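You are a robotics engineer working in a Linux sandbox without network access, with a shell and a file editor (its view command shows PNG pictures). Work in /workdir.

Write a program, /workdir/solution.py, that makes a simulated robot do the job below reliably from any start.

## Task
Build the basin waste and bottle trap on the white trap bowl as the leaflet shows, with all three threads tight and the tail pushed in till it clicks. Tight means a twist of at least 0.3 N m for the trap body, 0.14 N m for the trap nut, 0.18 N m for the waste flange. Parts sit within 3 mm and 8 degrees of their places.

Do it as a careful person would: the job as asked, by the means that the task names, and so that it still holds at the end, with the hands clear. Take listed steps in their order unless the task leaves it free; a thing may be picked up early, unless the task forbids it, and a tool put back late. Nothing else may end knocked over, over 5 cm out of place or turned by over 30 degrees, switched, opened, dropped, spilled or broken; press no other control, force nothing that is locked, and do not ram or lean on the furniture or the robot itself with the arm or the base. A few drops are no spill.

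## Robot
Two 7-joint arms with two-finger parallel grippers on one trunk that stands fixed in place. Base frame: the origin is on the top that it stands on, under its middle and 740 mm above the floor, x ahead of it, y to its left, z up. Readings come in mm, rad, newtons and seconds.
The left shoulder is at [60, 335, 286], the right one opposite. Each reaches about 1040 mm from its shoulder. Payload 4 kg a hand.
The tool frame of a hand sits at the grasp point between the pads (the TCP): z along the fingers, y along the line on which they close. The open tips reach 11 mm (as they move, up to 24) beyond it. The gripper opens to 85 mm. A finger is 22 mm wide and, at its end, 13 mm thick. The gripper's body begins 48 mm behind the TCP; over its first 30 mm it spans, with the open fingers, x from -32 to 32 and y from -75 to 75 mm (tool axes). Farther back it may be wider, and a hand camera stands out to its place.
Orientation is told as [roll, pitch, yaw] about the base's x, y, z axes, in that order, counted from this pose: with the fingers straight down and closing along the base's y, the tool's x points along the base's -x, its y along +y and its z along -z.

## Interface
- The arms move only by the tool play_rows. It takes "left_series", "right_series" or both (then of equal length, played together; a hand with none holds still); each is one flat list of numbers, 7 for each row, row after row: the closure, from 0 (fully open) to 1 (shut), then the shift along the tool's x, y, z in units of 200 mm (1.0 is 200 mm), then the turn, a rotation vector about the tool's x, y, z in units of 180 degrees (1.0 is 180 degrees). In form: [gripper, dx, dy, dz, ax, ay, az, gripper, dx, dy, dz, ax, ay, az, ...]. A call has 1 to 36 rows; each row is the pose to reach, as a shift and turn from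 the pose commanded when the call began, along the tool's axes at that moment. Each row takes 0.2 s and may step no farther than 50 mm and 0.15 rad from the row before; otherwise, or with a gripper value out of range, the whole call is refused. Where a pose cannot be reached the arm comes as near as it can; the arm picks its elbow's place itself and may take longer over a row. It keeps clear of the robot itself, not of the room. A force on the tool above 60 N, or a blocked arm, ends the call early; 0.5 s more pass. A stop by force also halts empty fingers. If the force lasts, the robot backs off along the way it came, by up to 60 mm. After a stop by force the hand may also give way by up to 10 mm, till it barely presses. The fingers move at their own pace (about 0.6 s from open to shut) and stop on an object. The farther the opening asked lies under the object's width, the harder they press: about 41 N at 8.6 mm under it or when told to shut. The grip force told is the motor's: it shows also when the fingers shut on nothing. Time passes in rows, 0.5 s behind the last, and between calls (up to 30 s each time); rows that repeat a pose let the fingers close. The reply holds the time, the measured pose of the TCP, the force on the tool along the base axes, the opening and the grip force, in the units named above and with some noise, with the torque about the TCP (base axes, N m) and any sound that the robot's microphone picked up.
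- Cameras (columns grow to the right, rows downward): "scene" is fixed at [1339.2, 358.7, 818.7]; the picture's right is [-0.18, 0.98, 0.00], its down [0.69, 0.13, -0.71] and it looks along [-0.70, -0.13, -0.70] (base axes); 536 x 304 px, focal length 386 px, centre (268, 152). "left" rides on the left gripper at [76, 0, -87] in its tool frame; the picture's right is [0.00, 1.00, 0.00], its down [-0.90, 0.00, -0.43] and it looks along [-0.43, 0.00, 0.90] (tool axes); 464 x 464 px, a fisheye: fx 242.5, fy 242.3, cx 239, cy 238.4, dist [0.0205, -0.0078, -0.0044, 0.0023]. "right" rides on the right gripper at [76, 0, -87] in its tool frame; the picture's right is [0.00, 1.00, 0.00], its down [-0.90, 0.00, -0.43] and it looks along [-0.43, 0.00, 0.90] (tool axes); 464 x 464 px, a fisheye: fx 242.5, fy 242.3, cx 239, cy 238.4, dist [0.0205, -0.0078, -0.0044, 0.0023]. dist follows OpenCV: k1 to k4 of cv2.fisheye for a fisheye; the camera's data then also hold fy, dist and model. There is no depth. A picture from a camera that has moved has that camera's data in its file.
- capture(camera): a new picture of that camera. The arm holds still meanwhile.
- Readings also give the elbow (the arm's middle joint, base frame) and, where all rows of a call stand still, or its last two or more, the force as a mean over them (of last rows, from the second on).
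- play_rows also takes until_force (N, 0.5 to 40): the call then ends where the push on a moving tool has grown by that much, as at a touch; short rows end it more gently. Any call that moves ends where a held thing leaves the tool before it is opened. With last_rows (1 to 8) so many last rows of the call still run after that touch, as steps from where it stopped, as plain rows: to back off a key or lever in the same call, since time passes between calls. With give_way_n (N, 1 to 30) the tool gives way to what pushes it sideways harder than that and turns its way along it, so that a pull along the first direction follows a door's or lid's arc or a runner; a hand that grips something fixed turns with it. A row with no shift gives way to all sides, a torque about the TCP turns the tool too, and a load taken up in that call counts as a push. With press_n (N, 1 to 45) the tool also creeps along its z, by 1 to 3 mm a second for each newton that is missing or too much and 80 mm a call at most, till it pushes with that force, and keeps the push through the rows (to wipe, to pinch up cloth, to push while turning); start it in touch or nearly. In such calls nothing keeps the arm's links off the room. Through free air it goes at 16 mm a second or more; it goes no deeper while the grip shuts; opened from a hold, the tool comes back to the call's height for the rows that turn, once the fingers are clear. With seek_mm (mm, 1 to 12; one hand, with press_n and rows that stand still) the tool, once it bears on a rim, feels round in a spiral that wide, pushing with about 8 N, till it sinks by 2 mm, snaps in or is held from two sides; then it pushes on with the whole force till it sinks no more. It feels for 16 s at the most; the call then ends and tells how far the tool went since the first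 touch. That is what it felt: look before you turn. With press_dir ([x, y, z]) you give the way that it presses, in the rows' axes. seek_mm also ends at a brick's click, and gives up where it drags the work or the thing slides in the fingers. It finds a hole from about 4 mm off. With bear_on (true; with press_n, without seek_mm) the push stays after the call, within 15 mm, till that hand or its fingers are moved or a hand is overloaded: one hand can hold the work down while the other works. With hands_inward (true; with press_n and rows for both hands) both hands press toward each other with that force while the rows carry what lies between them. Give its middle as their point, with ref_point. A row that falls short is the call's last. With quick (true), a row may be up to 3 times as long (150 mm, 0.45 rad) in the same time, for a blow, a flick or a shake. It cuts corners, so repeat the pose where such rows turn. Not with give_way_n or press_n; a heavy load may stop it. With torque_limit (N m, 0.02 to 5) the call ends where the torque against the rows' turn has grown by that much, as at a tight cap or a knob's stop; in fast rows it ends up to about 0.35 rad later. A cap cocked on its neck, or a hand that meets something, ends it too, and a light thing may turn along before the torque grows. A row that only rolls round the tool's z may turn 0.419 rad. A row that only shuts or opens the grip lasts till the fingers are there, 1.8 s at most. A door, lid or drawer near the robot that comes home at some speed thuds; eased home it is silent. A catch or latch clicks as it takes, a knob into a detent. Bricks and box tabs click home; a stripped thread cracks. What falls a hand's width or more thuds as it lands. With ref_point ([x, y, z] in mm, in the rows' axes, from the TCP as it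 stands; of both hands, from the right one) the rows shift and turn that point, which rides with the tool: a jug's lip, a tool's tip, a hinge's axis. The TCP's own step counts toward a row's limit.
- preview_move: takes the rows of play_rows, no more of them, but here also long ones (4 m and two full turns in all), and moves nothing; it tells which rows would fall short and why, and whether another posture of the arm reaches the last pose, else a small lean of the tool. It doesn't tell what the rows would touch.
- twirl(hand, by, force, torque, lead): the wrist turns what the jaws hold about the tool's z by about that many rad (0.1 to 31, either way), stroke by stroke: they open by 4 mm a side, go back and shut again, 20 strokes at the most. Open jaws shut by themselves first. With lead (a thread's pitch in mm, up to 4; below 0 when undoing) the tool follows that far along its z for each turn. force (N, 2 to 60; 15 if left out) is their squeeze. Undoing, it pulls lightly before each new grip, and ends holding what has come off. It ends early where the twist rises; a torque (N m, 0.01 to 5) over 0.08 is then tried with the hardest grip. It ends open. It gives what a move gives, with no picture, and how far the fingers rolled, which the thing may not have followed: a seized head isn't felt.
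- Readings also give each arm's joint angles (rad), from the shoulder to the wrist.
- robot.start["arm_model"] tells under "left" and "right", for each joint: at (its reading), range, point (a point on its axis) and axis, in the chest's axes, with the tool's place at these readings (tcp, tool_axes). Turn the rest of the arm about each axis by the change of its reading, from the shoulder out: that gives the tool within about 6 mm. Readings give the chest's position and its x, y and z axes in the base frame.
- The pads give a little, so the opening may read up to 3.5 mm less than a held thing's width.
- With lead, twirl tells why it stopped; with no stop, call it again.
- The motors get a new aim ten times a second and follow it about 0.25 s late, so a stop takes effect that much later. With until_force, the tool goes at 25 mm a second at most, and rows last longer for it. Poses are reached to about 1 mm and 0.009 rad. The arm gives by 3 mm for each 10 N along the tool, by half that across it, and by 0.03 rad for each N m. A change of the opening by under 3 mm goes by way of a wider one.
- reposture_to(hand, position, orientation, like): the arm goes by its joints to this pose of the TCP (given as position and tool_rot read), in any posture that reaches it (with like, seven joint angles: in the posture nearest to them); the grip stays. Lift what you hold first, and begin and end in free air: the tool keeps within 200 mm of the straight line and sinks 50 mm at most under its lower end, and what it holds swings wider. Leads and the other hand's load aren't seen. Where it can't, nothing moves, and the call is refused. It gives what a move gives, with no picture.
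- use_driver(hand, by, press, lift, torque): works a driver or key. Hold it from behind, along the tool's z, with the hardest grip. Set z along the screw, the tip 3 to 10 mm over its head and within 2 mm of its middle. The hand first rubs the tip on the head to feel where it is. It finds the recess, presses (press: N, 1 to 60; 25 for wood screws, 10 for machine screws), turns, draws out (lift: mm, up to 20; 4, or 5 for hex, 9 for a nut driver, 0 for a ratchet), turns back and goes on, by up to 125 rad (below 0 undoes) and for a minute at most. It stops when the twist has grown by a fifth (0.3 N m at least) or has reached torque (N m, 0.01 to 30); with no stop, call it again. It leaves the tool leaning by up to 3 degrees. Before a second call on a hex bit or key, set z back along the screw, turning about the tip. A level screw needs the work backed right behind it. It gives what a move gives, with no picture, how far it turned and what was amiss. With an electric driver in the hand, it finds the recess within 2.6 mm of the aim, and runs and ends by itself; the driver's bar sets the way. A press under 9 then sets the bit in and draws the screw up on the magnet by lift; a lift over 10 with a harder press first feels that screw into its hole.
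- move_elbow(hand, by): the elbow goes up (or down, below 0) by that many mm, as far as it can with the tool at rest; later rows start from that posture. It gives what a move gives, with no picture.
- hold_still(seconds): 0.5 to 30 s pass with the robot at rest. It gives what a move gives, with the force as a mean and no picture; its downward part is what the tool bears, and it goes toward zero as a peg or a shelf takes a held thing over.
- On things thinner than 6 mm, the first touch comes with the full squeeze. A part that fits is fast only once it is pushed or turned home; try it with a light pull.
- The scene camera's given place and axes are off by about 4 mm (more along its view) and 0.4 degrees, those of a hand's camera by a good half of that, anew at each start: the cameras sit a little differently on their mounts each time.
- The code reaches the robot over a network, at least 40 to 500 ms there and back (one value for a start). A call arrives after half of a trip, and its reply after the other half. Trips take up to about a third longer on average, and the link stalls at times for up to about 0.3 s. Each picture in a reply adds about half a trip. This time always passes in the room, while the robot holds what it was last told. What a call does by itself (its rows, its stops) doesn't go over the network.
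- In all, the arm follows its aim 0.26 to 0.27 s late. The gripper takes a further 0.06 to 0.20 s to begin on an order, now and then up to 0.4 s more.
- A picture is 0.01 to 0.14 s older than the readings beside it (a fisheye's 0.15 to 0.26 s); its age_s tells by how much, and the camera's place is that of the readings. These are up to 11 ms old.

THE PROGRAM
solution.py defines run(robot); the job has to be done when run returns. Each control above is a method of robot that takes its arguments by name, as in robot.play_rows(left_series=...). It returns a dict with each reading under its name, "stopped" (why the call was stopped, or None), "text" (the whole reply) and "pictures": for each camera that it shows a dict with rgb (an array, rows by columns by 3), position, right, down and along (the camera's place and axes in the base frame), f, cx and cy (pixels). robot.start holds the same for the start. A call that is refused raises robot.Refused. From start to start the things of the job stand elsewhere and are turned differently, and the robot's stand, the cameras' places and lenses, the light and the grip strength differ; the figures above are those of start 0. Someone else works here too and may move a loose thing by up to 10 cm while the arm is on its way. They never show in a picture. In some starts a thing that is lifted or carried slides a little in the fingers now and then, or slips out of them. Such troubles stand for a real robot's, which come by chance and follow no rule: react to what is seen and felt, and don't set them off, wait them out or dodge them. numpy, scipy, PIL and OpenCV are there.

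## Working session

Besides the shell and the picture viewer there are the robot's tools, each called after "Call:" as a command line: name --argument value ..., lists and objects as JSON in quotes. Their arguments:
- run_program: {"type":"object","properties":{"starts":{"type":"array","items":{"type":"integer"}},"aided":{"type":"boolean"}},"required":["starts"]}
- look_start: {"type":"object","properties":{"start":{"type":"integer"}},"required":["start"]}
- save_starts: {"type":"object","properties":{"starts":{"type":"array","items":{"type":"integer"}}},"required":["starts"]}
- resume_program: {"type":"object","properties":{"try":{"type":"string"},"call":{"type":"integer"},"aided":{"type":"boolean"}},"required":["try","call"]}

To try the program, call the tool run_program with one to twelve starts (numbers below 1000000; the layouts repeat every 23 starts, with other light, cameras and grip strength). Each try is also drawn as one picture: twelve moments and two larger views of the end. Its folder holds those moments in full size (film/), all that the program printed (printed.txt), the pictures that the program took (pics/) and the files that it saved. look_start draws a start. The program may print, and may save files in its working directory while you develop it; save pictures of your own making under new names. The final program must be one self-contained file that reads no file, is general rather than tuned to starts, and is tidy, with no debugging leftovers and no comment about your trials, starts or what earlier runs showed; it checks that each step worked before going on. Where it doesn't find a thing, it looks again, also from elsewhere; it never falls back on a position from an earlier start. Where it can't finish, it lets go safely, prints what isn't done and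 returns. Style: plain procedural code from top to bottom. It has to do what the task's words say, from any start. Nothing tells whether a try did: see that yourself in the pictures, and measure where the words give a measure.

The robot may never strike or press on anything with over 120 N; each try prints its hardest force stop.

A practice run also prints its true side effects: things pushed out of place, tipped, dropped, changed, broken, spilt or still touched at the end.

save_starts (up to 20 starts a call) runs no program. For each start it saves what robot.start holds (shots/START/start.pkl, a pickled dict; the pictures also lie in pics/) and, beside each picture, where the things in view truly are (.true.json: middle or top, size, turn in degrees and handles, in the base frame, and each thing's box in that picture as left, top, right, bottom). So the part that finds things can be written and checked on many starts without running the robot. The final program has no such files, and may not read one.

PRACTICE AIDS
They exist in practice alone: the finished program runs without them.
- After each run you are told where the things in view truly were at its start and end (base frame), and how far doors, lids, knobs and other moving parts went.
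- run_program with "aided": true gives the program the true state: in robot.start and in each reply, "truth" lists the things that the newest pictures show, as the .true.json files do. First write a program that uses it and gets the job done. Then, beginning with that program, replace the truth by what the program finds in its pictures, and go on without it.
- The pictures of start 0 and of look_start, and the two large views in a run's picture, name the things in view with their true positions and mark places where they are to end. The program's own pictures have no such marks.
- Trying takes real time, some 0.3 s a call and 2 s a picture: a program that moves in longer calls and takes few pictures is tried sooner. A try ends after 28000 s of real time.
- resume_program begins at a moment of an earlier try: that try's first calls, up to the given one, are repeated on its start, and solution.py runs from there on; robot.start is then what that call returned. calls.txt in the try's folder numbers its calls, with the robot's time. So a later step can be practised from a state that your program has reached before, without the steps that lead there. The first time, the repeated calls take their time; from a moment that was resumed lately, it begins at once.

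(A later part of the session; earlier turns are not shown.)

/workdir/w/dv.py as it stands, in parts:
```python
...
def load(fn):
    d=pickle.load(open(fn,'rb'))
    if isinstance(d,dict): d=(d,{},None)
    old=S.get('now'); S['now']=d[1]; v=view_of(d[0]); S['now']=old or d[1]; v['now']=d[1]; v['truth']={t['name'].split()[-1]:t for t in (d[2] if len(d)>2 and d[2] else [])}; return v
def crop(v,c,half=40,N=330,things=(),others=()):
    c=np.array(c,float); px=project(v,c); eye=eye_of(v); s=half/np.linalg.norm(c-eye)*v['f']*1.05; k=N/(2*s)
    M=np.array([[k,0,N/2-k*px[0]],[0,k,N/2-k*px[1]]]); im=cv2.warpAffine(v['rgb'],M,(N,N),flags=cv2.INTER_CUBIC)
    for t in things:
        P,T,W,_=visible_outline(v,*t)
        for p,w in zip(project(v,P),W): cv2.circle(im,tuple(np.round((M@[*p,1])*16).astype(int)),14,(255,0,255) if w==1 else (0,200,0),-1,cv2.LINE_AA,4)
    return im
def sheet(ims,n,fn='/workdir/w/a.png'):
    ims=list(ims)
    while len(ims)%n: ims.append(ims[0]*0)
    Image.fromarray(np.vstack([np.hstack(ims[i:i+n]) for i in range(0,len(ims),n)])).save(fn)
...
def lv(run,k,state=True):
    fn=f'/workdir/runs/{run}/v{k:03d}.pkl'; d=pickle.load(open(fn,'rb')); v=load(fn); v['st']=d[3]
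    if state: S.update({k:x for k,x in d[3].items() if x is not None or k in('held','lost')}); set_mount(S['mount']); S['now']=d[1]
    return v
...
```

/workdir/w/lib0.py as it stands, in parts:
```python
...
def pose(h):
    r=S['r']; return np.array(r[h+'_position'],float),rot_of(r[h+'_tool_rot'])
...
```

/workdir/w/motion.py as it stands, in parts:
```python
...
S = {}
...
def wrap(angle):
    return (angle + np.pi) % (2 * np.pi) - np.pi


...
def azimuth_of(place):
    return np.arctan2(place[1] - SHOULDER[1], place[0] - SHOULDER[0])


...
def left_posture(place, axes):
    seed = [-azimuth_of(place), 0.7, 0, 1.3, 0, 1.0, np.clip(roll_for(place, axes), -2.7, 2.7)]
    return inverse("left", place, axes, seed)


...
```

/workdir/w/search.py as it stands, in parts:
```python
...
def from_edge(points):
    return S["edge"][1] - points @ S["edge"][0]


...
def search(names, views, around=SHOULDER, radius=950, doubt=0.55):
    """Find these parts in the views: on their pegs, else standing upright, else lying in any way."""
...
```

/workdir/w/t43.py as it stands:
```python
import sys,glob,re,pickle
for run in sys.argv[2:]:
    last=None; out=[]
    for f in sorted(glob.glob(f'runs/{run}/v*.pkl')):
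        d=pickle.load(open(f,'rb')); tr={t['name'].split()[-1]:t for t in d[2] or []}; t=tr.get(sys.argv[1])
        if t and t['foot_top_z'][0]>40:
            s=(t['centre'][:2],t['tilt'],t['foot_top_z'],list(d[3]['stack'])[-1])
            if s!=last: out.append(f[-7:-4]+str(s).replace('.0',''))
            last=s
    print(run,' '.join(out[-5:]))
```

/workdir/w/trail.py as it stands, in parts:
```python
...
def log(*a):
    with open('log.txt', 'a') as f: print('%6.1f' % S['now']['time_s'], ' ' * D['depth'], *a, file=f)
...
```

View /workdir/runs/025_start124/film.png

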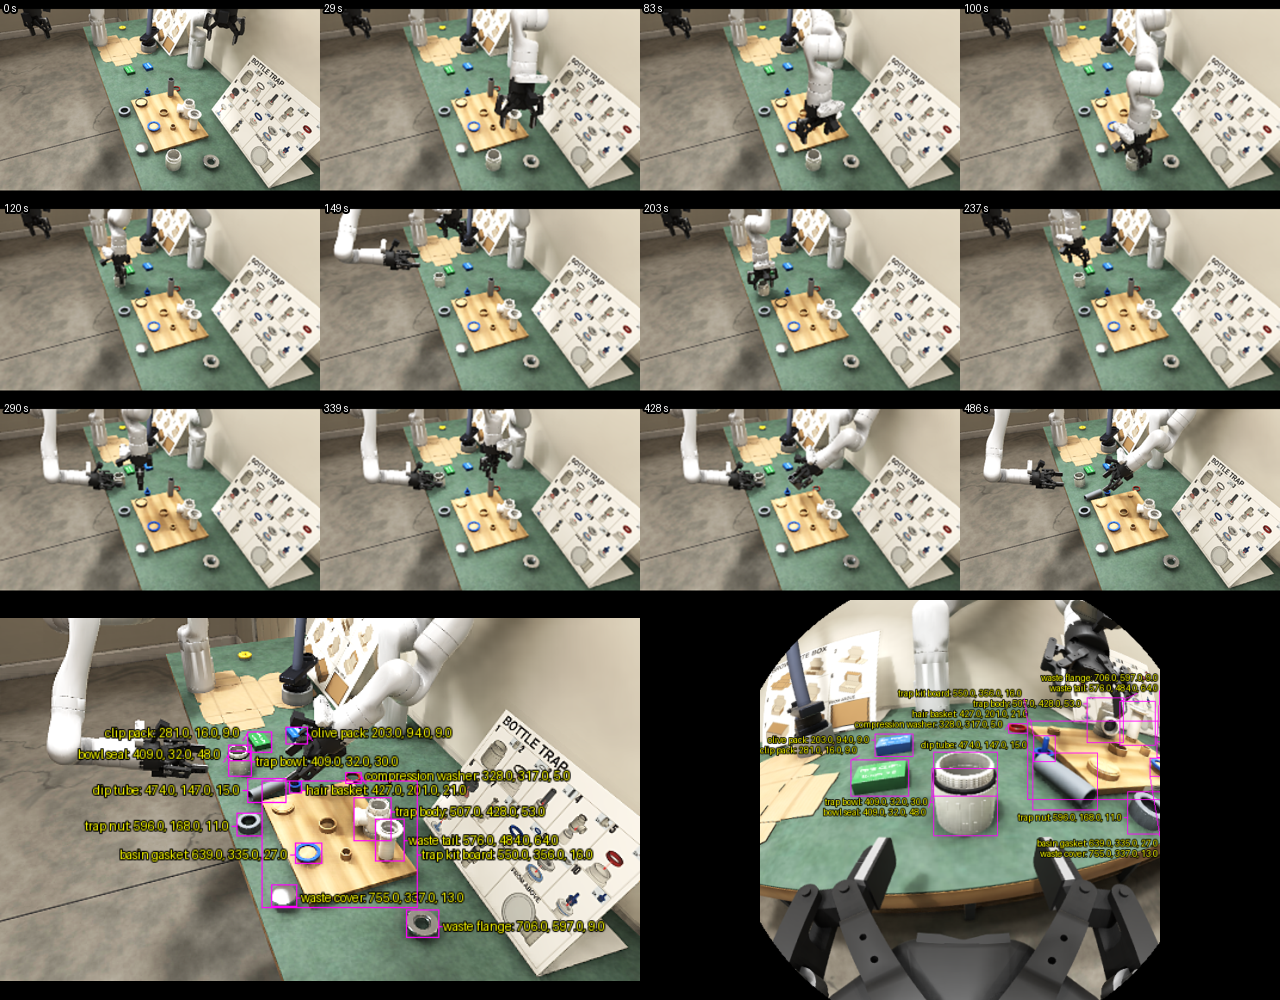

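```bash
cd /workdir; cat > w/lg2.sh <<'E'
#!/bin/bash
# lg2.sh run from_time to_time
awk -v a=$2 -v b=$3 '$1+0>=a && $1+0<=b' /workdir/runs/$1/log.txt | grep -v -e 'look v' -e ' pick ' -e 'reposture_to' -e ' insert ' -e ' set_down' -e surveyed -e ' survey ' | sed -e 's/  */ /g' -e "s/play_rows //" -e "s/stopped in //" -e "s/(left hand)//" -e 's/mount \[[^]]*\]//' -e 's/F \[[^]]*\] Mz [^w]*//' -e 's/|hardest press[^|]*|stops so far: [0-9]*//' -e "s/; the commanded pose is now the measured one//" | uniq -f1 | cut -c1-${W:-150} | head -${N:-30}
E
chmod +x w/lg2.sh; echo 114; w/lg2.sh 025_start114 400 800; echo 119; w/lg2.sh 025_start119 330 800; echo 121;  w/lg2.sh 025_start121 550 950
```

```text
114
 401.9 > STRESS left [437.6, 75.4, 198.4] the held thing left the tool heard: thud
 401.9 GO FAILED [410.1 31.2 202.5] at [437.6 75.4 198.4]
 402.7 hunt body 0 #202
 412.5 check body MISSING flat m 0.29 alt m 0.39 [410.4 31.4 54.0] T14.6@31 TRUE [467 72] z[-9.0, 113.0] T53
 433.5 search False cpu 24  body MISSING
 433.5 hunt body 1 #218
 492.8 search False cpu 95  body MISSING | washer [620.0 201.0 0.0] | nut [427.0 167.6 -0.0] | tail [576.6 484.6 24.0] | gasket [639.7 334.1 24.0] | f
 492.8 hunt body 2 #246
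 531.2 check body MISSING flat m 0.27 alt m 0.43 [411.2 30.9 53.0] T14.0@31 TRUE [466 72] z[-9.0, 113.0] T53
 570.1 search True cpu 91  body [105.2 -51.5 6.2] T19.7@-34 | washer [620.4 201.1 0.0] | nut [427.2 167.4 -0.0] | tail [576.6 484.4 24.0] | gasket [64
 570.1 grasp body ('[130.1 -68.6 86.7]', 'yaw 131 lean 24 w 43')
 605.9 confirm body False m 0.26/0.27 TRUE [466 72] z[-9.0, 113.0] T53
 605.9 picked EMPTY
 605.9 hunt body 3 #285
 647.9 search True cpu 74  body [106.7 -51.0 6.8] T19.3@-35 | washer [619.9 200.7 -0.0] | nut [426.9 167.3 0.0] | tail [576.5 484.4 24.0] | gasket [63
 647.9 grasp body ('[130.8 -68.3 87.5]', 'yaw 130 lean 24 w 43')
 683.3 confirm body False m 0.27/0.28 TRUE [466 72] z[-9.0, 113.0] T53
 683.3 picked EMPTY
 683.3 hunt body 4 #317
 683.3 search False cpu 0  body MISSING
 683.3 hunt body 5 #317
 724.2 search True cpu 58  body [166.0 -39.0 34.0] T92.1@-49 | washer [620.0 201.2 0.0] | nut [426.7 167.5 0.0] | tail [576.4 484.4 24.0] | gasket [64
 724.2 withdraw #345
 760.2 END ['bowl', 'seal', 'tube']
119
 331.8 > {} left [410.3, 37.1, 243.0] w 68.5 j [ 0.9 -1.7] heard: thud #177
 333.8 > STRESS left [410.3, 37.1, 243.1] the held thing left the tool heard: thud
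 333.8 GO FAILED [409.2 30.9 201.7] at [410.3 37.1 243.1]
 334.6 hunt body 0 #180
 344.9 check body MISSING flat m 0.31 alt m 0.52 [408.6 33.9 50.9] T11.7@86 TRUE [408 45] z[45.0, 147.0] T17
 365.9 search False cpu 30  body MISSING
 365.9 hunt body 1 #197
 429.6 search False cpu 95  body MISSING | washer [609.3 191.1 0.0] | nut [574.2 280.6 14.0] | tail [576.6 484.4 24.0] | gasket [638.6 334.3 24.0] | f
 429.6 hunt body 2 #225
 467.6 check body MISSING flat m 0.31 alt m 0.51 [408.5 33.1 51.3] T12.4@89 TRUE [407 45] z[45.0, 147.0] T17
 508.0 search False cpu 95  body MISSING | washer [609.5 191.0 -0.0] | nut [574.5 280.8 14.0] | tail [576.6 484.2 24.0] | gasket [638.7 334.6 24.0] | 
 508.0 hunt body 3 #260
 570.9 search False cpu 94  body MISSING | washer [609.6 191.1 0.0] | nut [574.4 281.0 14.0] | tail [576.5 484.4 24.0] | gasket [638.6 334.2 24.0] | f
 570.9 hunt body 4 #288
 634.1 search True cpu 74  body [94.4 315.2 78.0] | washer [610.0 190.7 0.0] | nut [574.3 280.9 14.0] | tail [576.5 484.3 24.0] | gasket [638.8 334.2 
 634.1 grasp body ('[103.5 310.0 35.2]', 'yaw 150 lean 56 w 52')
 666.6 > {} left [162.8, 276.6, 170.5] w 85.3 j [ 1.2 -1.2] left hand out of reach, approached as far as the arm can: row 9 (row 9: the arm would meet
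 667.4 > {'until_force': 8} left [163.3, 276.7, 169.7] w 85.3 j [ 1.2 -1.2] left hand out of reach, approached as far as the arm can: row 1 (row 1: th
 667.4 GO FAILED [132.4 293.3 148.0] at [163.3 276.7 169.7]
 675.4 confirm body False m 0.33/0.34 TRUE [407 45] z[44.0, 147.0] T17
 675.4 picked EMPTY
 675.4 hunt body 5 #322
 711.8 search True cpu 85  body [157.7 -44.3 22.7] T92.4@-50 | washer [609.4 190.7 -0.0] | nut [574.0 281.0 14.0] | tail [576.4 484.5 24.0] | gasket [
 711.8 withdraw #350
 747.5 END ['bowl', 'seal', 'tube']
121
 555.4 > STRESS left [518.3, 181.2, 177.9] the held thing left the tool 
 555.4 GO FAILED [408.1 29.9 202.1] at [518.3 181.2 177.9]
 556.2 hunt body 1 #307
 591.6 search False cpu 65  body MISSING | washer [506.8 428.5 14.0] | nut [541.0 122.4 -0.0] | tail [576.4 484.3 24.0] | gasket [638.9 334.4 24.0] | 
 591.6 hunt body 2 #335
 629.9 check body MISSING flat m 0.28 alt m 0.36 [408.9 31.7 53.8] T14.5@-32 TRUE [599 210] z[-6.0, 72.0] T109
 671.0 search False cpu 85  body MISSING | washer [506.6 428.3 14.0] | nut [541.2 122.4 -0.0] | tail [576.4 484.1 24.0] | gasket [638.6 334.4 24.0] | 
 671.0 hunt body 3 #370
 737.0 search False cpu 58  body MISSING | washer [507.0 428.3 14.0] | nut [541.4 122.3 -0.0] | tail [576.6 484.0 24.0] | gasket [638.9 334.6 24.0] | 
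 737.0 hunt body 4 #398
 800.9 search False cpu 56  body MISSING | washer [506.5 428.3 14.0] | nut [541.2 122.4 0.0] | tail [576.4 484.5 24.0] | gasket [638.7 334.7 24.0] | f
 800.9 hunt body 5 #426
 865.9 search False cpu 58  body MISSING | washer [506.6 428.4 14.0] | nut [541.3 122.3 -0.0] | tail [576.6 484.5 24.0] | gasket [638.8 334.5 24.0] | 
 865.9 withdraw #454
 901.8 END ['bowl', 'seal', 'tube']
```

```bash
cd /workdir; sed -n '/^def ground/,$p' w/search.py
```

```text
def ground(points, margin=0.0):
    """The height of the table, the board or a peg under these points."""
    height = (beyond_board(points) < margin) * BOARD[2]
    for index, (_, _, radius, top) in enumerate(PEGS):
        distance = np.linalg.norm((points - peg_place(index))[..., :2], axis=-1)
        hollow = (index > 3) * (radius - 2.5 - margin)
        height = np.where((distance < radius + margin) & (distance >= hollow), top, height)
    return height


@lru_cache(None)
def bulk(name):
    """Points inside a part's material, in its own frame."""
    points = []
    for solid, foot, axes in pieces(name, np.zeros(3), np.eye(3)):
        rows, columns = np.nonzero(section(solid))
        picks = np.linspace(0, len(rows) - 1, 400 if solid == name else 100).astype(int)
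        angles = np.arange(len(picks)) * 2.39996
        radii, heights = columns[picks] / 4, rows[picks] / 4 - 1
        points.append(foot + np.c_[radii * np.cos(angles), radii * np.sin(angles), heights] @ axes.T)
    return np.vstack(points)


def has_colour(name, colours):
    """Where these colours are ones that the part may have."""
    if name == "washer":
        return tint(colours, 0, 1) - np.abs(tint(colours, 1, 2)) > 0.1
    if name in ("gasket", "basket"):
        glare = (colours[..., 2] > 240) & (tint(colours, 2, 0) > 0.01)
        return (tint(colours, 2, 0) > 0.15) & (tint(colours, 2, 1) > 0.03) | glare
    if name == "seal":
        return (colours.max(-1) < 175) & ((greenness(colours) < 0.5) | (colours.max(-1) < 60))
    return (greenness(colours) < 0.5) & (np.abs(tint(colours, 0, 2)) < 0.25)


def colour_share(name, foot, axes, views):
    points = foot + bulk(name)[::3] @ axes.T
    hits = [has_colour(name, sample(view["image"], project(view, points)))[in_plain_sight(view, points)] for view in views]
    return sum(hit.sum() for hit in hits) / (sum(map(len, hits)) + 1)


def nearest_views(views, place, count):
    """The views that show this place best: near ones in which no other part is in the way."""
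    ring = place + 15 * np.array([heading(angle) for angle in range(6)])
    good = [view for view in views if in_sight(view, place[None])[0]]
    return sorted(good, key=lambda view: np.linalg.norm(view["position"] - place)
                  - 250 * sample(view["free"], project(view, ring))[:, 2].mean())[:count]


def erase(views, name, foot, axes):
    """Take a found part's edges out of the views' fields, so that no other part is laid on them."""
    for view in views:
        hull = cv2.convexHull(project(view, foot + bulk(name) @ axes.T).astype(np.int32))
        if np.abs(hull).max() < 700:
            mask = cv2.dilate(cv2.fillConvexPoly(np.zeros(view["field"].shape[:2], np.uint8), hull, 1), np.ones((5, 5)))
            view["free"] = view["free"] * (1 - mask[..., None])


def likely_places(name, views, around, radius):
    """The places on the table near which the views show curved edges of the part's colour that nothing explains."""
    places = MAP.reshape(-1, 3)
    places = places[(np.linalg.norm(places[:, :2] - around[:2], axis=1) < radius) & (from_edge(places) > 0)
                    & (beyond_leaflet(places) > 0)]
    size = np.hypot(extent(name)[0], extent(name)[1] / 2)
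    edges = seen = 0
    for view in views:
        field = view["free"][..., :2] * cv2.dilate(has_colour(name, view["image"]) * 1.0, np.ones((5, 5)))[..., None]
        view["blurred"] = np.dstack([cv2.GaussianBlur(field, (0, 0), 1.0), view["field"][..., 2]]).astype(np.float32)
        window = (int(2.2 * size * view["f"] / view["position"][2]),) * 2
        curved = cv2.blur(np.linalg.norm(field, axis=2), window) - np.linalg.norm(cv2.blur(field, window), axis=2)
        pixels = project(view, places + UP * 20)
        weight = sample(view["field"], pixels)[:, 2] * (np.linalg.norm(places - view["position"], axis=1) < 480)
        edges, seen = edges + weight * sample(curved, pixels) * window[0], seen + weight
    return places[edges > 1.5 * np.maximum(seen, 1)]


def standing_height(name, tilt):
    """The height of a part's middle over the ground when it touches it at this tilt."""
    return max(r * np.sin(tilt) - (z - extent(name)[1] / 2) * np.cos(tilt) for r, z in PROFILE[name] + [(0, 0)])


def attitudes(name, tilts):
    """Ways in which a part may rest: its axes, and the height of its middle over the ground."""
    radius, height = extent(name)
    for tilt in np.radians(tilts):
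        count = int(2 * np.pi * np.sin(tilt) * max(radius, height / 2) / 9) + 1
        for azimuth in np.arange(count) * 2 * np.pi / count:
            yield turn(heading(azimuth) * tilt), standing_height(name, tilt)


def scan(name, middles, axes, views):
    """How well a part's outline runs along the edges in the views, at each of these neighbouring places."""
    centre = middles.mean(0)
    found = total = 0
    for view in views:
        points, tangents, weights, _ = outline(view, name, centre - middle(name, 0, axes), axes, 7)
        points, tangents = points[weights == 1], tangents[weights == 1]
        normals = image_motion(view, points, tangents)[2]
        values = sample(view["blurred"], project(view, points + (middles - centre)[:, None]))
        found = found + values[..., 0] @ (normals[:, 0] ** 2 - normals[:, 1] ** 2) + values[..., 1] @ (2 * normals.prod(1))
        total = total + values[..., 2].sum(1)
    return found / (total + 30)


def tilt_of(axes):
    return np.arccos(np.clip(axes[2, 2], -1, 1))


def is_flat(axes):
    return abs(axes[2, 2]) > 0.9999


def can_rest(name, foot, axes):
    """Whether the ground bears a part in this pose on all sides of its middle, or the stack may."""
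    points = foot + bulk(name) @ axes.T
    if S["stack"] and np.linalg.norm((points.mean(0) - S["stack"]["bowl"][0])[:2]) < 70:
        return True
    touching = points[points[:, 2] - ground(points, 1.5) < 5] - middle(name, foot, axes)
    borne = all((touching @ heading(angle) > -4).any() for angle in np.arange(0, 6.2, 0.4))
    return borne and (points[:, 2] - ground(points, -3)).min() > -4


def merit(name, foot, axes, views):
    """How well a pose explains the views: about 1 for the part's true pose."""
    colour = min(1, 0.2 + 1.2 * colour_share(name, foot, axes, views))
    return support(name, foot, axes, views) * colour / PARTS["body" if name == "barrel" else name]["support"]


def refined(name, foot, axes, views, coarse=()):
    near = nearest_views(views, middle(name, foot, axes), 4)
    flat = is_flat(axes)
    foot, axes = fit(name, foot, axes, near, FLAT if flat else FREE, coarse + FINE)
    likely = (1 if can_rest(name, foot, axes) else 0.85) * (1 if flat else 0.95 if tilt_of(axes) > 0.1 else 0.88)
    return merit(name, foot, axes, near) * likely, name, foot, axes


def offers(name, views, around, radius, tilts):
    """The few poses of a part that suit the views best, each with its merit."""
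    shape = "barrel" if name == "body" else name
    places = likely_places(name, views, around, radius)
    tiles = np.unique(places // 66, axis=0, return_inverse=True)[1].ravel()
    guesses = []
    for tile in np.unique(tiles):
        here = places[tiles == tile]
        near = nearest_views(views, here.mean(0) + UP * 20, 3)
        beyond = beyond_board(here)
        spots = np.vstack([here[beyond > -10], here[beyond < 3] + UP * BOARD[2]])
        for axes, height in attitudes(shape, tilts) if near else ():
            scores = scan(shape, spots + UP * height, axes, near)
            guesses.append((scores.max(), spots[scores.argmax()] + UP * height, axes))
    chosen = []
    for _, place, axes in sorted(guesses, key=lambda guess: -guess[0]):
        rivals = [other for at, other in chosen if np.linalg.norm(at - place) < 25]
        if len(rivals) < 5 and all(other[:, 2] @ axes[:, 2] < 0.97 for other in rivals):
            chosen.append((place, axes))
    found = []
    for place, axes in chosen[:4 if len(tilts) == 1 else 16]:
        if name == "body":
            near = nearest_views(views, place, 4)
            rolls = [axes @ turn(UP * roll) for roll in np.arange(0, 2 * np.pi, 0.2)]
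            axes = max(rolls, key=lambda rolled: scan(name, place[None], rolled, near))
        found.append(refined(name, place - middle(name, 0, axes), axes, views))
    return found


def known():
    return [(name, *place) for name, place in (*S["things"].items(), *S["stack"].items())]


def overlaps(name, foot, axes):
    points = foot + bulk(name)[::4] @ axes.T
    for other, other_foot, other_axes in known():
        local = (points - other_foot) @ other_axes
        radius, height = extent(other)
        inside = (np.hypot(local[:, 0], local[:, 1]) < radius + 1) & (local[:, 2] > -10) & (local[:, 2] < height + 5)
        if inside.mean() > 0.3:
            return True
    return False


def search(names, views, around=SHOULDER, radius=950, doubt=0.55):
    """Find these parts in the views: on their pegs, else standing upright, else lying in any way."""
    for name in names:
        S["things"].pop(name, None)
    for view in views:
        view["free"] = view["field"]
    for thing in known():
        erase(views, *thing)
    for stage, least in (("peg", 0.7), ("upright", 0.8), ("any", doubt)):
        found = []
        for name in (name for name in names if name not in S["things"]):
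            if stage != "peg":
                found += offers(name, views, around, radius, (0,) + PARTS[name]["tilts"] * (stage == "any"))
            elif "peg" in PARTS[name] and nearest_views(views, peg_place(PARTS[name]["peg"]), 1):
                found.append(refined(name, peg_place(PARTS[name]["peg"]) + UP * PEGS[0][3], np.eye(3), views))
        for value, name, foot, axes in sorted(found, key=lambda offer: -offer[0]):
            if value > least and name not in S["things"] and not overlaps(name, foot, axes):
                S["things"][name] = foot, axes
                erase(views, name, foot, axes)
    return all(name in S["things"] for name in names)


def refit(name, views):
    """The best pose of a part near where it was last seen, with its merit."""
    foot, axes = S["things"][name]
    place, level = middle(name, foot, axes), swing(axes[:, 2], UP * np.sign(axes[2, 2])) @ axes
    floors = [z for z in (0, BOARD[2], PEGS[4][3] - 11 if name == "flange" else PEGS[0][3])
              if abs(z + extent(name)[1] / 2 - place[2]) < 12 and abs(axes[2, 2]) > 0.8]
    starts = [(place * [1, 1, 0] + UP * (z + extent(name)[1] / 2), level) for z in floors] + [(place, axes)]
    best = max((refined(name, at - middle(name, 0, own), own, views, coarse) for at, own in starts for coarse in ((), COARSE)),
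               key=lambda offer: offer[0])
    for _ in range(2 if best[0] < 0.9 or not is_flat(best[3]) else 0):
        _, _, foot, axes = best
        place = middle(name, foot, axes)
        rays = unit(sum(unit(view["position"] - place) for view in views))
        leans = [turn(heading(angle) * 0.3) @ axes for angle in np.arange(0, 6, np.pi / 3)]
        leans += [axes @ turn(UP * roll) for roll in (-0.4, 0.4) if name == "body"]
        found = [refined(name, place + rays * rise - middle(name, 0, own), own, views, COARSE)
                 for own in leans for rise in (0, 9)]
        best = max(found + [best], key=lambda offer: offer[0])
    return best
```

```bash
cd /workdir; python3 - <<'E'
import glob,re
for d in sorted(glob.glob('runs/02[1234]_start*')):
    L=open(d+'/log.txt').read().split('\n'); cur=None; tp=0; pk=None
    for i,l in enumerate(L):
        m=re.search(r' add (\w+)',l)
        if m: cur=m[1]
        m=re.search(r'picked held.*world \[(\S+) (\S+) ',l)
        if m: tp=float(l[:6]); pk=(float(m[1]),float(m[2]))
        if 'left the tool' in l:
            p=re.search(r'left \[([^\]]*)\]',l)[1]
            t=next((re.search(r'TRUE.*',x)[0] for x in L[i:i+60] if 'TRUE' in x and cur in x),'')
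            print(d[5:].replace('_start',' '),cur,'+%.0fs'%(float(l[:6])-tp),'from %.0f,%.0f'%pk if pk else '','at',re.sub(r'\.\d','',p),'opts' if 'until_force' in l else '','->',t)
E
echo 118; N=34 w/lg2.sh 025_start118 330 1100
```

```text
021 59 gasket +3s from 639,335 at 527, 186, 157  -> TRUE [578 178] z[0.0, 5.0] T180
021 60 gasket +2s from 633,344 at 539, 216, 140  -> 
021 62 tube +4s from 443,351 at 410, 26, 204  -> TRUE [423 126] z[0.0, 90.0] T0
021 62 washer +6s from 730,610 at 463, 130, 161  -> TRUE [523 231] z[26.0, 45.0] T13
021 63 seal +16s from 300,-23 at 408, 30, 87 opts -> TRUE [279 1] z[-1.0, 29.0] T26
021 65 seal +5s from 520,216 at 407, 30, 109 opts -> TRUE [407 32] z[43.0, 68.0] T16
021 65 gasket +4s from 638,333 at 450, 91, 216  -> TRUE [468 65] z[0.0, 5.0] T180
021 66 seal +1s from 521,216 at 521, 215, 76  -> TRUE [517 210] z[15.0, 36.0] T16
021 66 seal +162s from 521,216 at 496, 187, 47 opts -> TRUE [519 177] z[-4.0, 36.0] T32
021 67 bowl +2s from 827,480 at 812, 471, 183  -> TRUE [825 480] z[0.0, 60.0] T0
021 67 seal +13s from 519,216 at 407, 19, 89 opts -> TRUE [329 114] z[0.0, 4.0] T0
022 71 cover +4s from 723,453 at 516, 178, 208  -> TRUE [575 259] z[14.0, 40.0] T0
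022 77 bowl +3s from 369,-14 at 382, -0, 107  -> TRUE [376 -13] z[0.0, 60.0] T0
022 77 flange +52s from 639,334 at 765, 328, 59 opts -> TRUE [766 331] z[0.0, 18.0] T0
022 78 flange +69s from 639,335 at 706, 594, 58 opts -> TRUE [705 597] z[0.0, 18.0] T0
023 85 bowl +7s from 815,596 at 406, 32, 90 opts -> TRUE [388 103] z[-9.0, 65.0] T90
023 89 tube +4s from 408,316 at 407, 30, 174  -> TRUE [364 160] z[-5.0, 34.0] T90
024 103 flange +2s from 541,290 at 488, 188, 145  -> TRUE [542 277] z[14.0, 32.0] T0
024 103 flange +43s from 541,290 at 542, 277, 74  -> TRUE [541 278] z[14.0, 32.0] T0
024 108 bowl +2s from 384,107 at 392, 78, 88  -> TRUE [391 100] z[0.0, 60.0] T0
024 108 bowl +2s from 390,100 at 357, -14, 87  -> TRUE [380 89] z[0.0, 60.0] T0
024 108 nut +3s from 495,211 at 379, 16, 179  -> TRUE [412 60] z[0.0, 21.0] T0
118
 336.3 > STRESS left [414.1, 47.2, 242.1] the held thing left the tool 
 336.3 GO FAILED [408.6 31.7 201.7] at [414.1 47.2 242.1]
 337.3 hunt body 0 #167
 348.9 check body MISSING flat m 0.27 alt m 0.42 [408.1 31.9 53.1] T14.1@29 TRUE [451 95] z[-11.0, 62.0] T93
 372.6 search True cpu 27  body [443.3 57.6 30.3] T94.0@77
 372.6 grasp body ('[461.6 136.9 36.6]', 'yaw 77 lean 46 w 43')
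 415.1 confirm body True m 1.01/1.01 [443.3 58.0 30.0] T93.3@77 TRUE [451 95] z[-11.0, 62.0] T93
 415.1 grasp body ('[461.2 137.3 37.2]', 'yaw 77 lean 46 w 43')
 434.4 picked held [52.6 0.2 63.9] pitch -47.7 w 44.2 world [445.7 68.7 57.3] T93.2@77
 434.4 landing ('[454.7 249.1 96.0]', 'lean 48')
 444.0 slid False held [52.5 1.1 66.9] pitch -45.9 w 44.2 world [466.1 256.3 35.5] T1.8@-130 TRUE [466 255] z[34.0, 114.0] T1 m 1.09
 449.2 > {'until_force': 4} left [454.5, 249.5, 98.6] w 44.2 j [0.4 0. ] row 13 : touch #208
 453.4 unwind #211
 465.8 grasp body ('[465.9 257.7 100.1]', 'yaw 135 lean 0 w 43')
 476.9 confirm body True m 0.90/0.82 [464.6 256.8 14.0] TRUE [465 257] z[14.0, 92.0] T0
 476.9 grasp body ('[464.6 256.8 100.1]', 'yaw 135 lean 0 w 43')
 492.6 picked held [0.1 0.8 85.8] pitch 0.2 w 43.4 world [464.4 256.1 44.7]
 499.3 slid False held [-0.4 -0.0 85.4] pitch 0.6 w 43.4 world [407.8 31.9 114.5] TRUE [408 32] z[114.0, 192.0] T0 m 0.93
 512.2 > {'until_force': 5} left [407.8, 30.8, 141.8] w 43.4 j [ 0.3 -1.9] row 23 : touch #238
 513.2 lowered True held [-0.4 -0.0 85.4] pitch 0.6 w 43.4 world [407.6 30.9 56.4] 
 521.2 > twirl {'hand': 'left', 'by': 2, 'force': 14, 'lead': np.float64(2.0), 'torque': 0.27} left [407.3, 31.1, 141.2] w 64.8 j [-0.2 -0.3] fingers 
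 587.7 > twirl {'hand': 'left', 'by': 25, 'force': 14, 'lead': np.float64(2.0), 'torque': 0.27} left [407.9, 31.2, 137.0] w 64.8 j [-1.2 3. ] fingers 
 612.0 > twirl {'hand': 'left', 'by': 25, 'force': 14, 'lead': np.float64(2.0), 'torque': 0.27} left [408.3, 31.2, 136.4] w 64.8 j [-0.2 -0.1] fingers
 615.0 > {} left [408.2, 31.1, 136.2] w 43.7 j [-0.2 -0.1] #246
 616.4 > {} left [408.2, 31.2, 136.2] w 43.7 j [-0.2 -0. ] #247
 617.8 > {} left [408.2, 31.3, 136.2] w 43.7 j [-0.2 -0. ] #248
 619.2 > {} left [408.2, 31.3, 136.1] w 43.7 j [-0.2 -0. ] #249
 620.6 > {} left [408.1, 31.4, 136.1] w 43.7 j [-0.2 -0. ] #250
 622.0 > {} left [408.6, 30.8, 136.1] w 43.7 j [-0.2 0. ] #251
 623.4 > {} left [408.5, 30.9, 136.1] w 43.7 j [-0.3 0. ] #252
 624.8 > {} left [408.6, 30.9, 136.1] w 43.7 j [-0.3 0. ] #253
 626.2 > {} left [408.2, 31.4, 136.1] w 43.7 j [-0.3 0.1] #254
 627.6 > {} left [408.2, 31.4, 136.0] w 43.7 j [-0.3 0.1] #255
 629.0 > {} left [408.2, 31.3, 136.0] w 43.7 j [-0.3 0.1] #256
```

```bash
cd /workdir; awk '$1+0>=515 && $1+0<=1520' runs/025_start118/log.txt | grep -v -e 'look v' | sed -e 's/  */ /g' -e "s/play_rows //" -e "s/'hand': 'left', //" -e "s/'force': 14, 'lead': np.float64(.*), 'tor/'tor/" | awk '/> \{\} left/{n++; if(n%8!=1) next} {print}' | cut -c1-230 | head -34; python3 w/t43.py body 025_start118 | tail -12 | cut -c1-600
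```

```text
 521.2 > twirl {'by': 2, 'torque': 0.27} left [407.3, 31.1, 141.2] F [0.3, 0.4, 0.2] Mz 0.0 0.0 w 64.8 j [-0.2 -0.3] fingers rolled: 2.007|strokes: 2 #240
 587.7 > twirl {'by': 25, 'torque': 0.27} left [407.9, 31.2, 137.0] F [0.1, 0.4, -0.3] Mz 0.02 0.03 w 64.8 j [-1.2 3. ] fingers rolled: 16.406|strokes: 6 #242
 612.0 > twirl {'by': 25, 'torque': 0.27} left [408.3, 31.2, 136.4] F [0.0, -0.4, 0.0] Mz -0.01 0.05 w 64.8 j [-0.2 -0.1] fingers rolled: 0.541|strokes: 2|stopped: the twist at the wrist rose to the torque asked for #244
 615.0 > {} left [408.2, 31.1, 136.2] F [0.0, 0.5, -0.7] Mz -0.19 0.17 w 43.7 j [-0.2 -0.1] #246
 626.2 > {} left [408.2, 31.4, 136.1] F [0.8, -2.3, -0.4] Mz 0.39 -0.36 w 43.7 j [-0.3 0.1] #254
 638.2 > {} left [407.2, 31.4, 136.6] F [1.2, 0.8, -0.8] Mz 0.43 -0.38 w 44.1 j [-0.3 0.2] #262
 650.3 > {} left [407.6, 31.4, 136.9] F [0.9, 1.0, 1.7] Mz 0.21 -0.25 w 44.1 j [-0.3 0.3] #270
 661.5 > {} left [407.5, 32.2, 136.7] F [0.3, 0.5, 2.8] Mz 0.24 -0.22 w 43.6 j [-0.4 0.4] #278
 672.7 > {} left [408.0, 31.2, 136.2] F [-0.6, -0.7, 0.0] Mz 0.48 -0.44 w 43.6 j [-0.4 0.5] #286
 684.0 > {} left [408.3, 31.0, 136.3] F [-0.8, -0.6, -0.1] Mz 0.55 -0.55 w 43.3 j [-0.4 0.6] #294
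 695.2 > {} left [407.7, 31.9, 136.3] F [1.9, 0.7, 0.2] Mz 0.42 -0.47 w 43.7 j [-0.4 0.6] #302
 729.8 > twirl {'by': 25, 'torque': 0.27} left [409.5, 29.8, 135.7] F [-0.2, -0.2, 1.0] Mz -0.01 -0.03 w 66.2 j [-0.5 0.7] fingers rolled: 3.002|strokes: 4|stopped: the twist at the wrist rose to the torque asked for #307
 737.1 > {} left [408.6, 31.4, 137.3] F [3.6, 0.2, 2.0] Mz 0.44 -0.42 w 43.7 j [-0.5 0.8] #312
 748.5 > {} left [409.1, 30.8, 136.8] F [1.9, 0.5, 1.6] Mz 0.34 -0.33 w 44.1 j [-0.5 0.9] #320
 759.8 > {} left [408.5, 31.0, 136.7] F [2.6, 0.5, 1.9] Mz 0.29 -0.26 w 43.6 j [-0.5 1. ] #328
 771.0 > {} left [408.3, 31.4, 136.5] F [4.0, -0.8, 0.2] Mz 0.31 -0.26 w 42.9 j [-0.6 1.1] #336
 782.2 > {} left [408.7, 31.6, 136.5] F [2.3, -0.1, 2.0] Mz 0.52 -0.51 w 43.8 j [-0.6 1.2] #344
 793.5 > {} left [408.2, 31.3, 136.4] F [2.8, 0.7, 0.7] Mz 0.31 -0.28 w 43.8 j [-0.6 1.3] #352
 804.7 > {} left [407.8, 31.7, 136.6] F [3.1, -0.9, 0.1] Mz 0.32 -0.28 w 43.9 j [-0.7 1.4] #360
 815.9 > {} left [408.8, 31.3, 136.4] F [2.2, -0.6, 0.0] Mz 0.2 -0.19 w 43.6 j [-0.7 1.5] #368
 844.0 > twirl {'by': 25, 'torque': 0.27} left [409.8, 31.9, 136.6] F [-0.1, -0.1, -0.4] Mz 0.02 0.0 w 65.4 j [-0.4 0.5] fingers rolled: 1.763|strokes: 4|stopped: the twist at the wrist rose to the torque asked for #370
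 855.3 > {} left [408.4, 31.2, 136.8] F [2.1, 1.5, 2.3] Mz 0.3 -0.3 w 43.6 j [-0.4 0.5] #378
 866.6 > {} left [408.5, 32.4, 136.7] F [2.3, 1.1, 2.3] Mz 0.31 -0.32 w 43.7 j [-0.4 0.6] #386
 877.9 > {} left [409.0, 32.1, 136.5] F [2.9, 1.5, 0.8] Mz 0.27 -0.25 w 43.7 j [-0.5 0.8] #394
 889.1 > {} left [408.7, 31.7, 136.7] F [2.7, 1.5, 0.4] Mz 0.46 -0.4 w 43.7 j [-0.5 0.8] #402
 900.3 > {} left [408.9, 31.1, 136.5] F [3.0, 0.1, 0.0] Mz 0.39 -0.38 w 43.7 j [-0.5 0.9] #410
 911.6 > {} left [408.3, 32.4, 136.7] F [3.6, -0.8, -0.2] Mz 0.34 -0.31 w 43.7 j [-0.6 1. ] #418
 922.8 > {} left [408.4, 30.4, 136.6] F [1.1, 0.1, 0.3] Mz 0.08 -0.06 w 43.1 j [-0.6 1.1] #426
 943.0 > twirl {'by': 25, 'torque': 0.27} left [409.7, 31.2, 136.1] F [-0.7, -0.1, -0.2] Mz 0.01 -0.02 w 65.0 j [-0.6 1.2] fingers rolled: 0.017|strokes: 2|stopped: the twist at the wrist rose to the torque asked for #433
 947.3 > {} left [408.7, 31.6, 137.5] F [0.9, -2.1, 2.6] Mz 0.17 -0.12 w 43.8 j [-0.6 1.2] #436
 958.6 > {} left [409.0, 31.0, 136.9] F [1.4, -0.7, 4.0] Mz 0.44 -0.45 w 43.8 j [-0.6 1.3] #444
 969.8 > {} left [409.0, 31.3, 136.8] F [1.3, -0.7, 0.2] Mz 0.27 -0.3 w 44.1 j [-0.7 1.4] #452
 981.2 > {} left [408.4, 30.4, 136.8] F [0.7, -0.7, 1.2] Mz 0.13 -0.15 w 43.5 j [-0.7 1.5] #460
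 992.4 > {} left [408.8, 31.0, 137.2] F [3.3, -2.6, -0.4] Mz 0.41 -0.39 w 43.8 j [-0.7 1.6] #468
025_start118 052([413, 39], 2, [60, 141], 'tube') 054([413, 38], 2, [60, 141], 'tube') 055([413, 39], 2, [60, 141], 'tube') 056([412, 39], 1, [60, 141], 'tube') 060([413, 39], 3, [71, 154], 'tube')
```

```bash
cd /workdir; N=24 W=140 w/lg2.sh 025_start120 1600 1900; grep "look v" runs/025_start114/log.txt | awk '$1>400 && $1<435' | sed 's/  */ /g';  grep "look v" runs/025_start119/log.txt | awk '$1>330 && $1<368' | sed 's/  */ /g'; grep "look v" runs/025_start121/log.txt | awk '$1>500 && $1<640' | sed 's/  */ /g'; grep "look v" runs/025_start120/log.txt | awk '$1>1600 && $1<1720' | sed 's/  */ /g'
```

```text
1602.4 > STRESS left [409.2, 38.9, 263.6] the held thing left the tool heard: thud
1602.4 GO FAILED [409.7 32.2 265.0] at [409.2 38.9 263.6]
1603.4 hunt cover 0 #702
1611.0 check cover MISSING flat m 0.18 alt m 0.21 [407.2 30.3 202.4] T22.9@38 TRUE [396 74] z[-11.0, 39.0] T44
1632.0 search False cpu 3  cover MISSING
1632.0 hunt cover 1 #718
1675.8 search True cpu 11  cover [636.4 338.5 2.1] T14.0@-57
1675.8 grasp cover None
1698.9 confirm cover False m 0.47/0.14 TRUE [396 74] z[-11.0, 39.0] T44
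1698.9 picked EMPTY
1698.9 hunt cover 2 #752
1710.3 check cover MISSING flat m 0.17 alt m 0.19 [407.3 33.5 199.7] T3.4@-48 TRUE [396 74] z[-11.0, 39.0] T44
1728.9 search False cpu 3  cover MISSING
1728.9 hunt cover 3 #768
1776.4 search True cpu 12  cover [636.7 340.3 5.0] T17.0@-67
1776.4 grasp cover None
1801.5 confirm cover True m 0.65/0.70 [639.3 334.2 0.7] T4.0@139 TRUE [396 74] z[-11.0, 39.0] T44
1801.5 grasp cover None
1809.3 confirm cover True m 0.64/0.77 [639.4 334.5 0.8] T3.7@168 TRUE [396 74] z[-11.0, 39.0] T44
1809.3 grasp cover None
1817.6 confirm cover True m 0.62/0.62 [639.2 334.3 0.7] T3.8@139 TRUE [396 74] z[-11.0, 39.0] T44
1817.6 grasp cover None
1817.6 picked EMPTY
1817.6 hunt cover 4 #809
 407.8 look v035 [410.8 32.6 184.8] yaw 170 lean 0 #205
 412.5 look v036 [410.2 30.6 183.5] yaw -100 lean 0 #208
 424.2 look v037 [437.4 75.8 209.7] yaw 54 lean 0 #212
 428.8 look v038 [438.8 75.6 210.6] yaw 145 lean 0 #215
 433.5 look v039 [437.7 76.4 209.4] yaw -123 lean 0 #218
 340.3 look v031 [409.9 31.7 183.3] yaw 170 lean 0 #184
 344.9 look v032 [409.3 30.3 182.5] yaw -100 lean 0 #187
 356.8 look v033 [410.1 38.1 209.9] yaw 48 lean 0 #191
 361.3 look v034 [410.9 38.0 210.4] yaw 139 lean 0 #194
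 365.9 look v035 [410.1 37.2 209.7] yaw -129 lean 0 #197
 502.4 look v054 [678.4 513.5 210.3] yaw 104 lean 0 #277
 506.8 look v055 [679.1 513.3 209.8] yaw -164 lean 0 #280
 511.3 look v056 [678.5 513.6 209.4] yaw -72 lean 0 #283
 525.6 look v057 [742.4 500.5 140.5] yaw 109 lean 6 #288
 532.0 look v058 [749.2 502.6 124.1] yaw -165 lean 5 #292
 625.3 look v068 [409.1 31.7 183.4] yaw 141 lean 1 #339
 629.9 look v069 [407.3 32.2 183.0] yaw -129 lean 0 #342
1605.8 look v109 [409.7 33.1 274.0] yaw 170 lean 0 #705
1611.0 look v110 [410.9 33.2 273.4] yaw -100 lean 0 #708
1621.5 look v111 [408.6 39.9 210.4] yaw 48 lean 0 #712
1626.8 look v112 [409.9 38.7 210.3] yaw 139 lean 0 #715
1632.0 look v113 [408.9 38.8 209.8] yaw -129 lean 0 #718
1693.9 look v123 [637.4 334.9 92.6] yaw -139 lean 0 #749
1698.9 look v124 [639.7 335.5 91.3] yaw 135 lean 0 #752
1705.1 look v125 [410.3 32.6 275.0] yaw 141 lean 0 #755
1710.3 look v126 [409.1 32.6 274.2] yaw -129 lean 0 #758
1718.6 look v127 [638.1 335.2 210.2] yaw 88 lean 0 #762
```

```bash
cd /workdir; cat > /tmp/t.py <<'E'
exec(open('w/dv.py').read())
ims=[]
for run,ks,c in (('025_start114',(35,36,37,39),(466,72,40)),('025_start119',(31,32,33,35),(408,40,90)),('025_start120',(110,111,112,113),(396,74,14)),('025_start121',(59,60,63,64),(598,221,30))):
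    for k in ks:
        v=lv(run,k); ims.append(crop(v,c,85,270))
sheet(ims,4)
E
python3 /tmp/t.py
```

```text
(no output)
```

View /workdir/w/a.png

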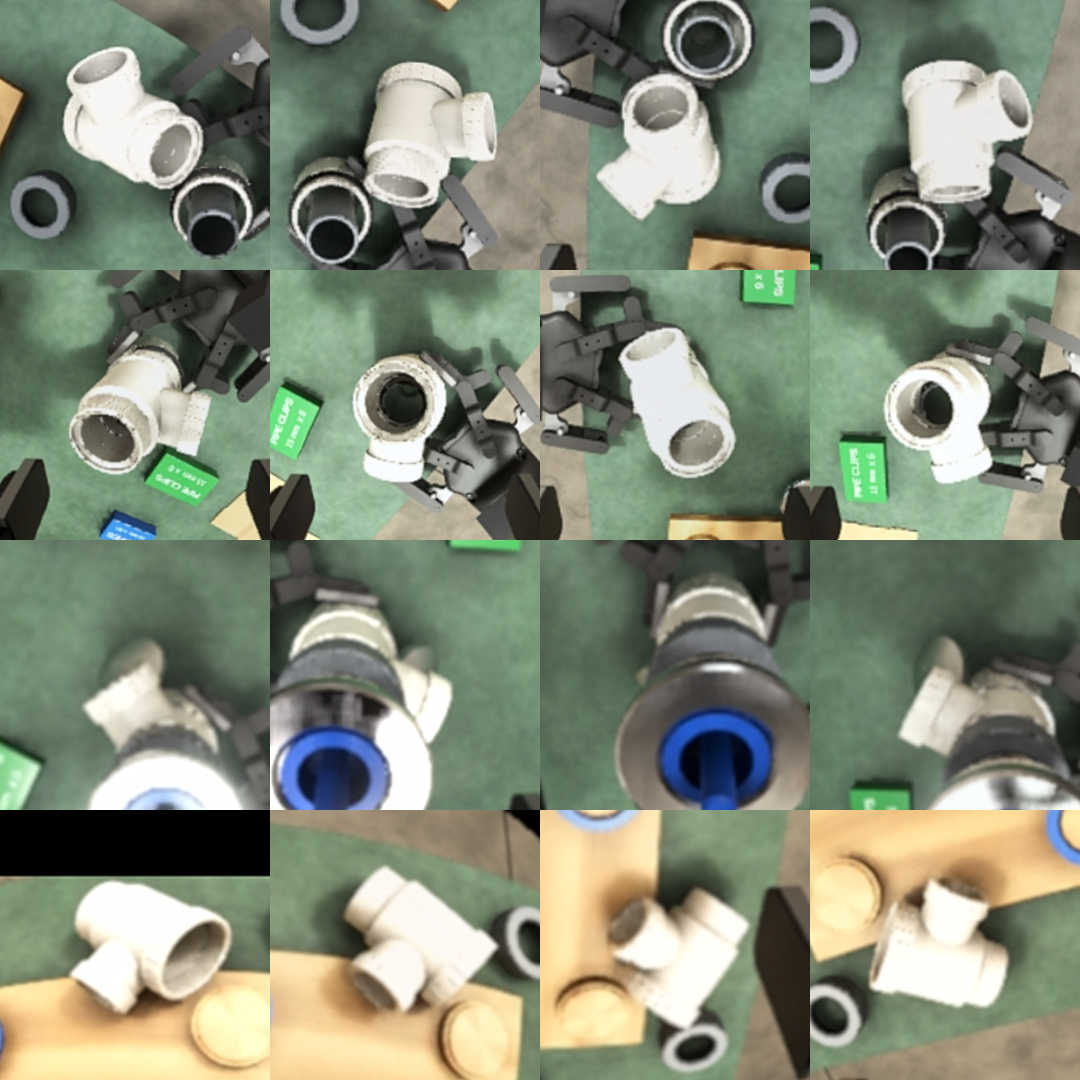

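```bash
cd /workdir; grep -h move_elbow runs/025*/log.txt | sed 's/  */ /g' | cut -c1-220 | head -5; cat > w/t47.py <<'E'
# elbow swing at leaned looks
exec(open('w/dv.py').read())
import re
for d in sorted(glob.glob('runs/%s_start*'%sys.argv[1])):
    run=d[5:]
    for l in open(d+'/log.txt'):
        m=re.search(r'look v(\d+).*lean (\d+)',l)
        if m and int(m[2])>=44:
            _,n,_,st=pickle.load(open(f'{d}/v{int(m[1]):03d}.pkl','rb')); S['now']=n; S['edge']=st['edge']; p,R=pose(); w=p-R[:,2]*310; e=np.array(n['left_elbow'])
            q=left_posture(p,R)
            print(run[-3:],st['held'] and st['held'][0],'tcp',p.round(),'lean',m[2],'dir %.0f'%np.degrees(wrap(np.arctan2(R[1,2],R[0,2])-azimuth_of(p))),'wristE %.0f elbowE %.0f z %.0f'%(from_edge(w),from_edge(e),e[2]),'j',np.round(n['left_joint angles'],1)[[2,4,5,6]],'nom j3 %.1f'%q[2] if q is not None else None)
E
python3 w/t47.py 025; python3 w/t47.py 024
```

```text
 207.3 > move_elbow {'hand': 'left', 'by': 200} left [404.9, 22.5, 83.0] F [0.7, -0.7, -0.6] Mz -0.01 0.04 w 54.9 j [ 0.3 -2.5] left hand out of reach, approached as far as the arm can: row 1 #83
 894.0 > move_elbow {'hand': 'left', 'by': 200} left [521.7, 79.0, 148.6] F [-0.5, 0.0, -0.3] Mz 0.0 -0.01 w 52.3 j [-0.2 2.1] left hand out of reach, approached as far as the arm can: row 1 #364
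114 bowl tcp [404.  22.  69.] lean 80 dir 104 wristE -13 elbowE 185 z 363 j [ 0.3  0.7  1.8 -2.5] nom j3 0.4
115 tube tcp [344. 155. 108.] lean 80 dir 113 wristE 35 elbowE 172 z 442 j [0.1 0.6 1.7 0.3] nom j3 0.3
115 None tcp [660. 570.  59.] lean 54 dir 17 wristE 312 elbowE 182 z 453 j [ 0.9  0.3 -0.6 -0.6] nom j3 0.7
115 basket tcp [639. 441.  64.] lean 48 dir 96 wristE 2 elbowE 208 z 442 j [0.1 0.6 1.4 0.9] nom j3 0.4
116 tube tcp [377. 140. 112.] lean 56 dir -87 wristE 252 elbowE 461 z 522 j [-0.7 -0.3  0.9  2.3] nom j3 -0.5
116 None tcp [521.  80.  46.] lean 55 dir -110 wristE 15 elbowE 237 z 402 j [-0.2 -0.5  1.6  2.2] nom j3 -0.3
118 None tcp [470. 170.  69.] lean 46 dir -81 wristE 252 elbowE 399 z 554 j [-0.3 -0.7  0.9  2.4] nom j3 -0.5
118 body tcp [455. 248. 119.] lean 48 dir 44 wristE 254 elbowE 304 z 629 j [0.5 1.7 0.5 0.2] nom j3 1.2
119 None tcp [161. 277.  80.] lean 56 dir 180 wristE 181 elbowE 209 z 549 j [ 0.5 -0.2  1.2  0.4] nom j3 -0.0
120 tube tcp [558. 266. 123.] lean 66 dir 35 wristE 226 elbowE 209 z 411 j [ 1.1 -0.3 -0.4 -1.2] nom j3 1.2
121 tube tcp [559. 264. 121.] lean 71 dir 36 wristE 226 elbowE 213 z 346 j [ 1.2 -0.3 -0.3 -1.3] nom j3 1.2
122 tube tcp [461. 276. 120.] lean 80 dir 78 wristE 88 elbowE 167 z 471 j [0.2 1.  1.4 0.3] nom j3 0.6
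122 body tcp [471. 273. 114.] lean 76 dir 62 wristE 164 elbowE 186 z 493 j [0.2 1.2 1.1 0.1] nom j3 0.8
122 body tcp [470. 272. 118.] lean 76 dir 60 wristE 172 elbowE 193 z 504 j [0.2 1.2 1.1 0.1] nom j3 0.9
122 tail tcp [470. 322. 123.] lean 48 dir 44 wristE 254 elbowE 329 z 623 j [-0.5  1.6  1.1  0.3] nom j3 1.2
125 tube tcp [461. 243. 122.] lean 67 dir 88 wristE 50 elbowE 215 z 379 j [ 1.2 -0.   1.  -1.9] nom j3 0.5
125 None tcp [393. 222.  83.] lean 46 dir 64 wristE 224 elbowE 311 z 532 j [ 1.   0.2  0.3 -1.5] nom j3 0.8
125 body tcp [440. 264. 121.] lean 47 dir 43 wristE 271 elbowE 309 z 615 j [0.8 1.8 0.3 0.1] nom j3 1.2
125 tail tcp [454. 249. 123.] lean 57 dir 44 wristE 262 elbowE 246 z 570 j [-0.6  1.7  1.4  0.1] nom j3 1.3
125 flange tcp [680. 401.  64.] lean 44 dir 14 wristE 238 elbowE 288 z 577 j [ 0.3 -0.3 -0.4 -0.1] nom j3 0.5
102 flange tcp [680. 405.  63.] lean 45 dir 2 wristE 283 elbowE 308 z 574 j [ 0.3  0.3 -0.5 -0.4] nom j3 0.0
107 body tcp [655. 426. 115.] lean 80 dir 53 wristE 98 elbowE 130 z 253 j [ 1.3  0.1  0.4 -1.8] nom j3 1.1
107 body tcp [654. 427. 118.] lean 80 dir 54 wristE 92 elbowE 132 z 259 j [ 1.3  0.1  0.4 -1.8] nom j3 1.1
109 body tcp [439. 257. 116.] lean 80 dir 61 wristE 192 elbowE 210 z 464 j [0.4 1.1 1.  0.1] nom j3 0.8
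113 basket tcp [690. 387.  79.] lean 80 dir 88 wristE -93 elbowE 129 z 263 j [ 0.9  0.4  1.6 -2. ] nom j3 0.6
```

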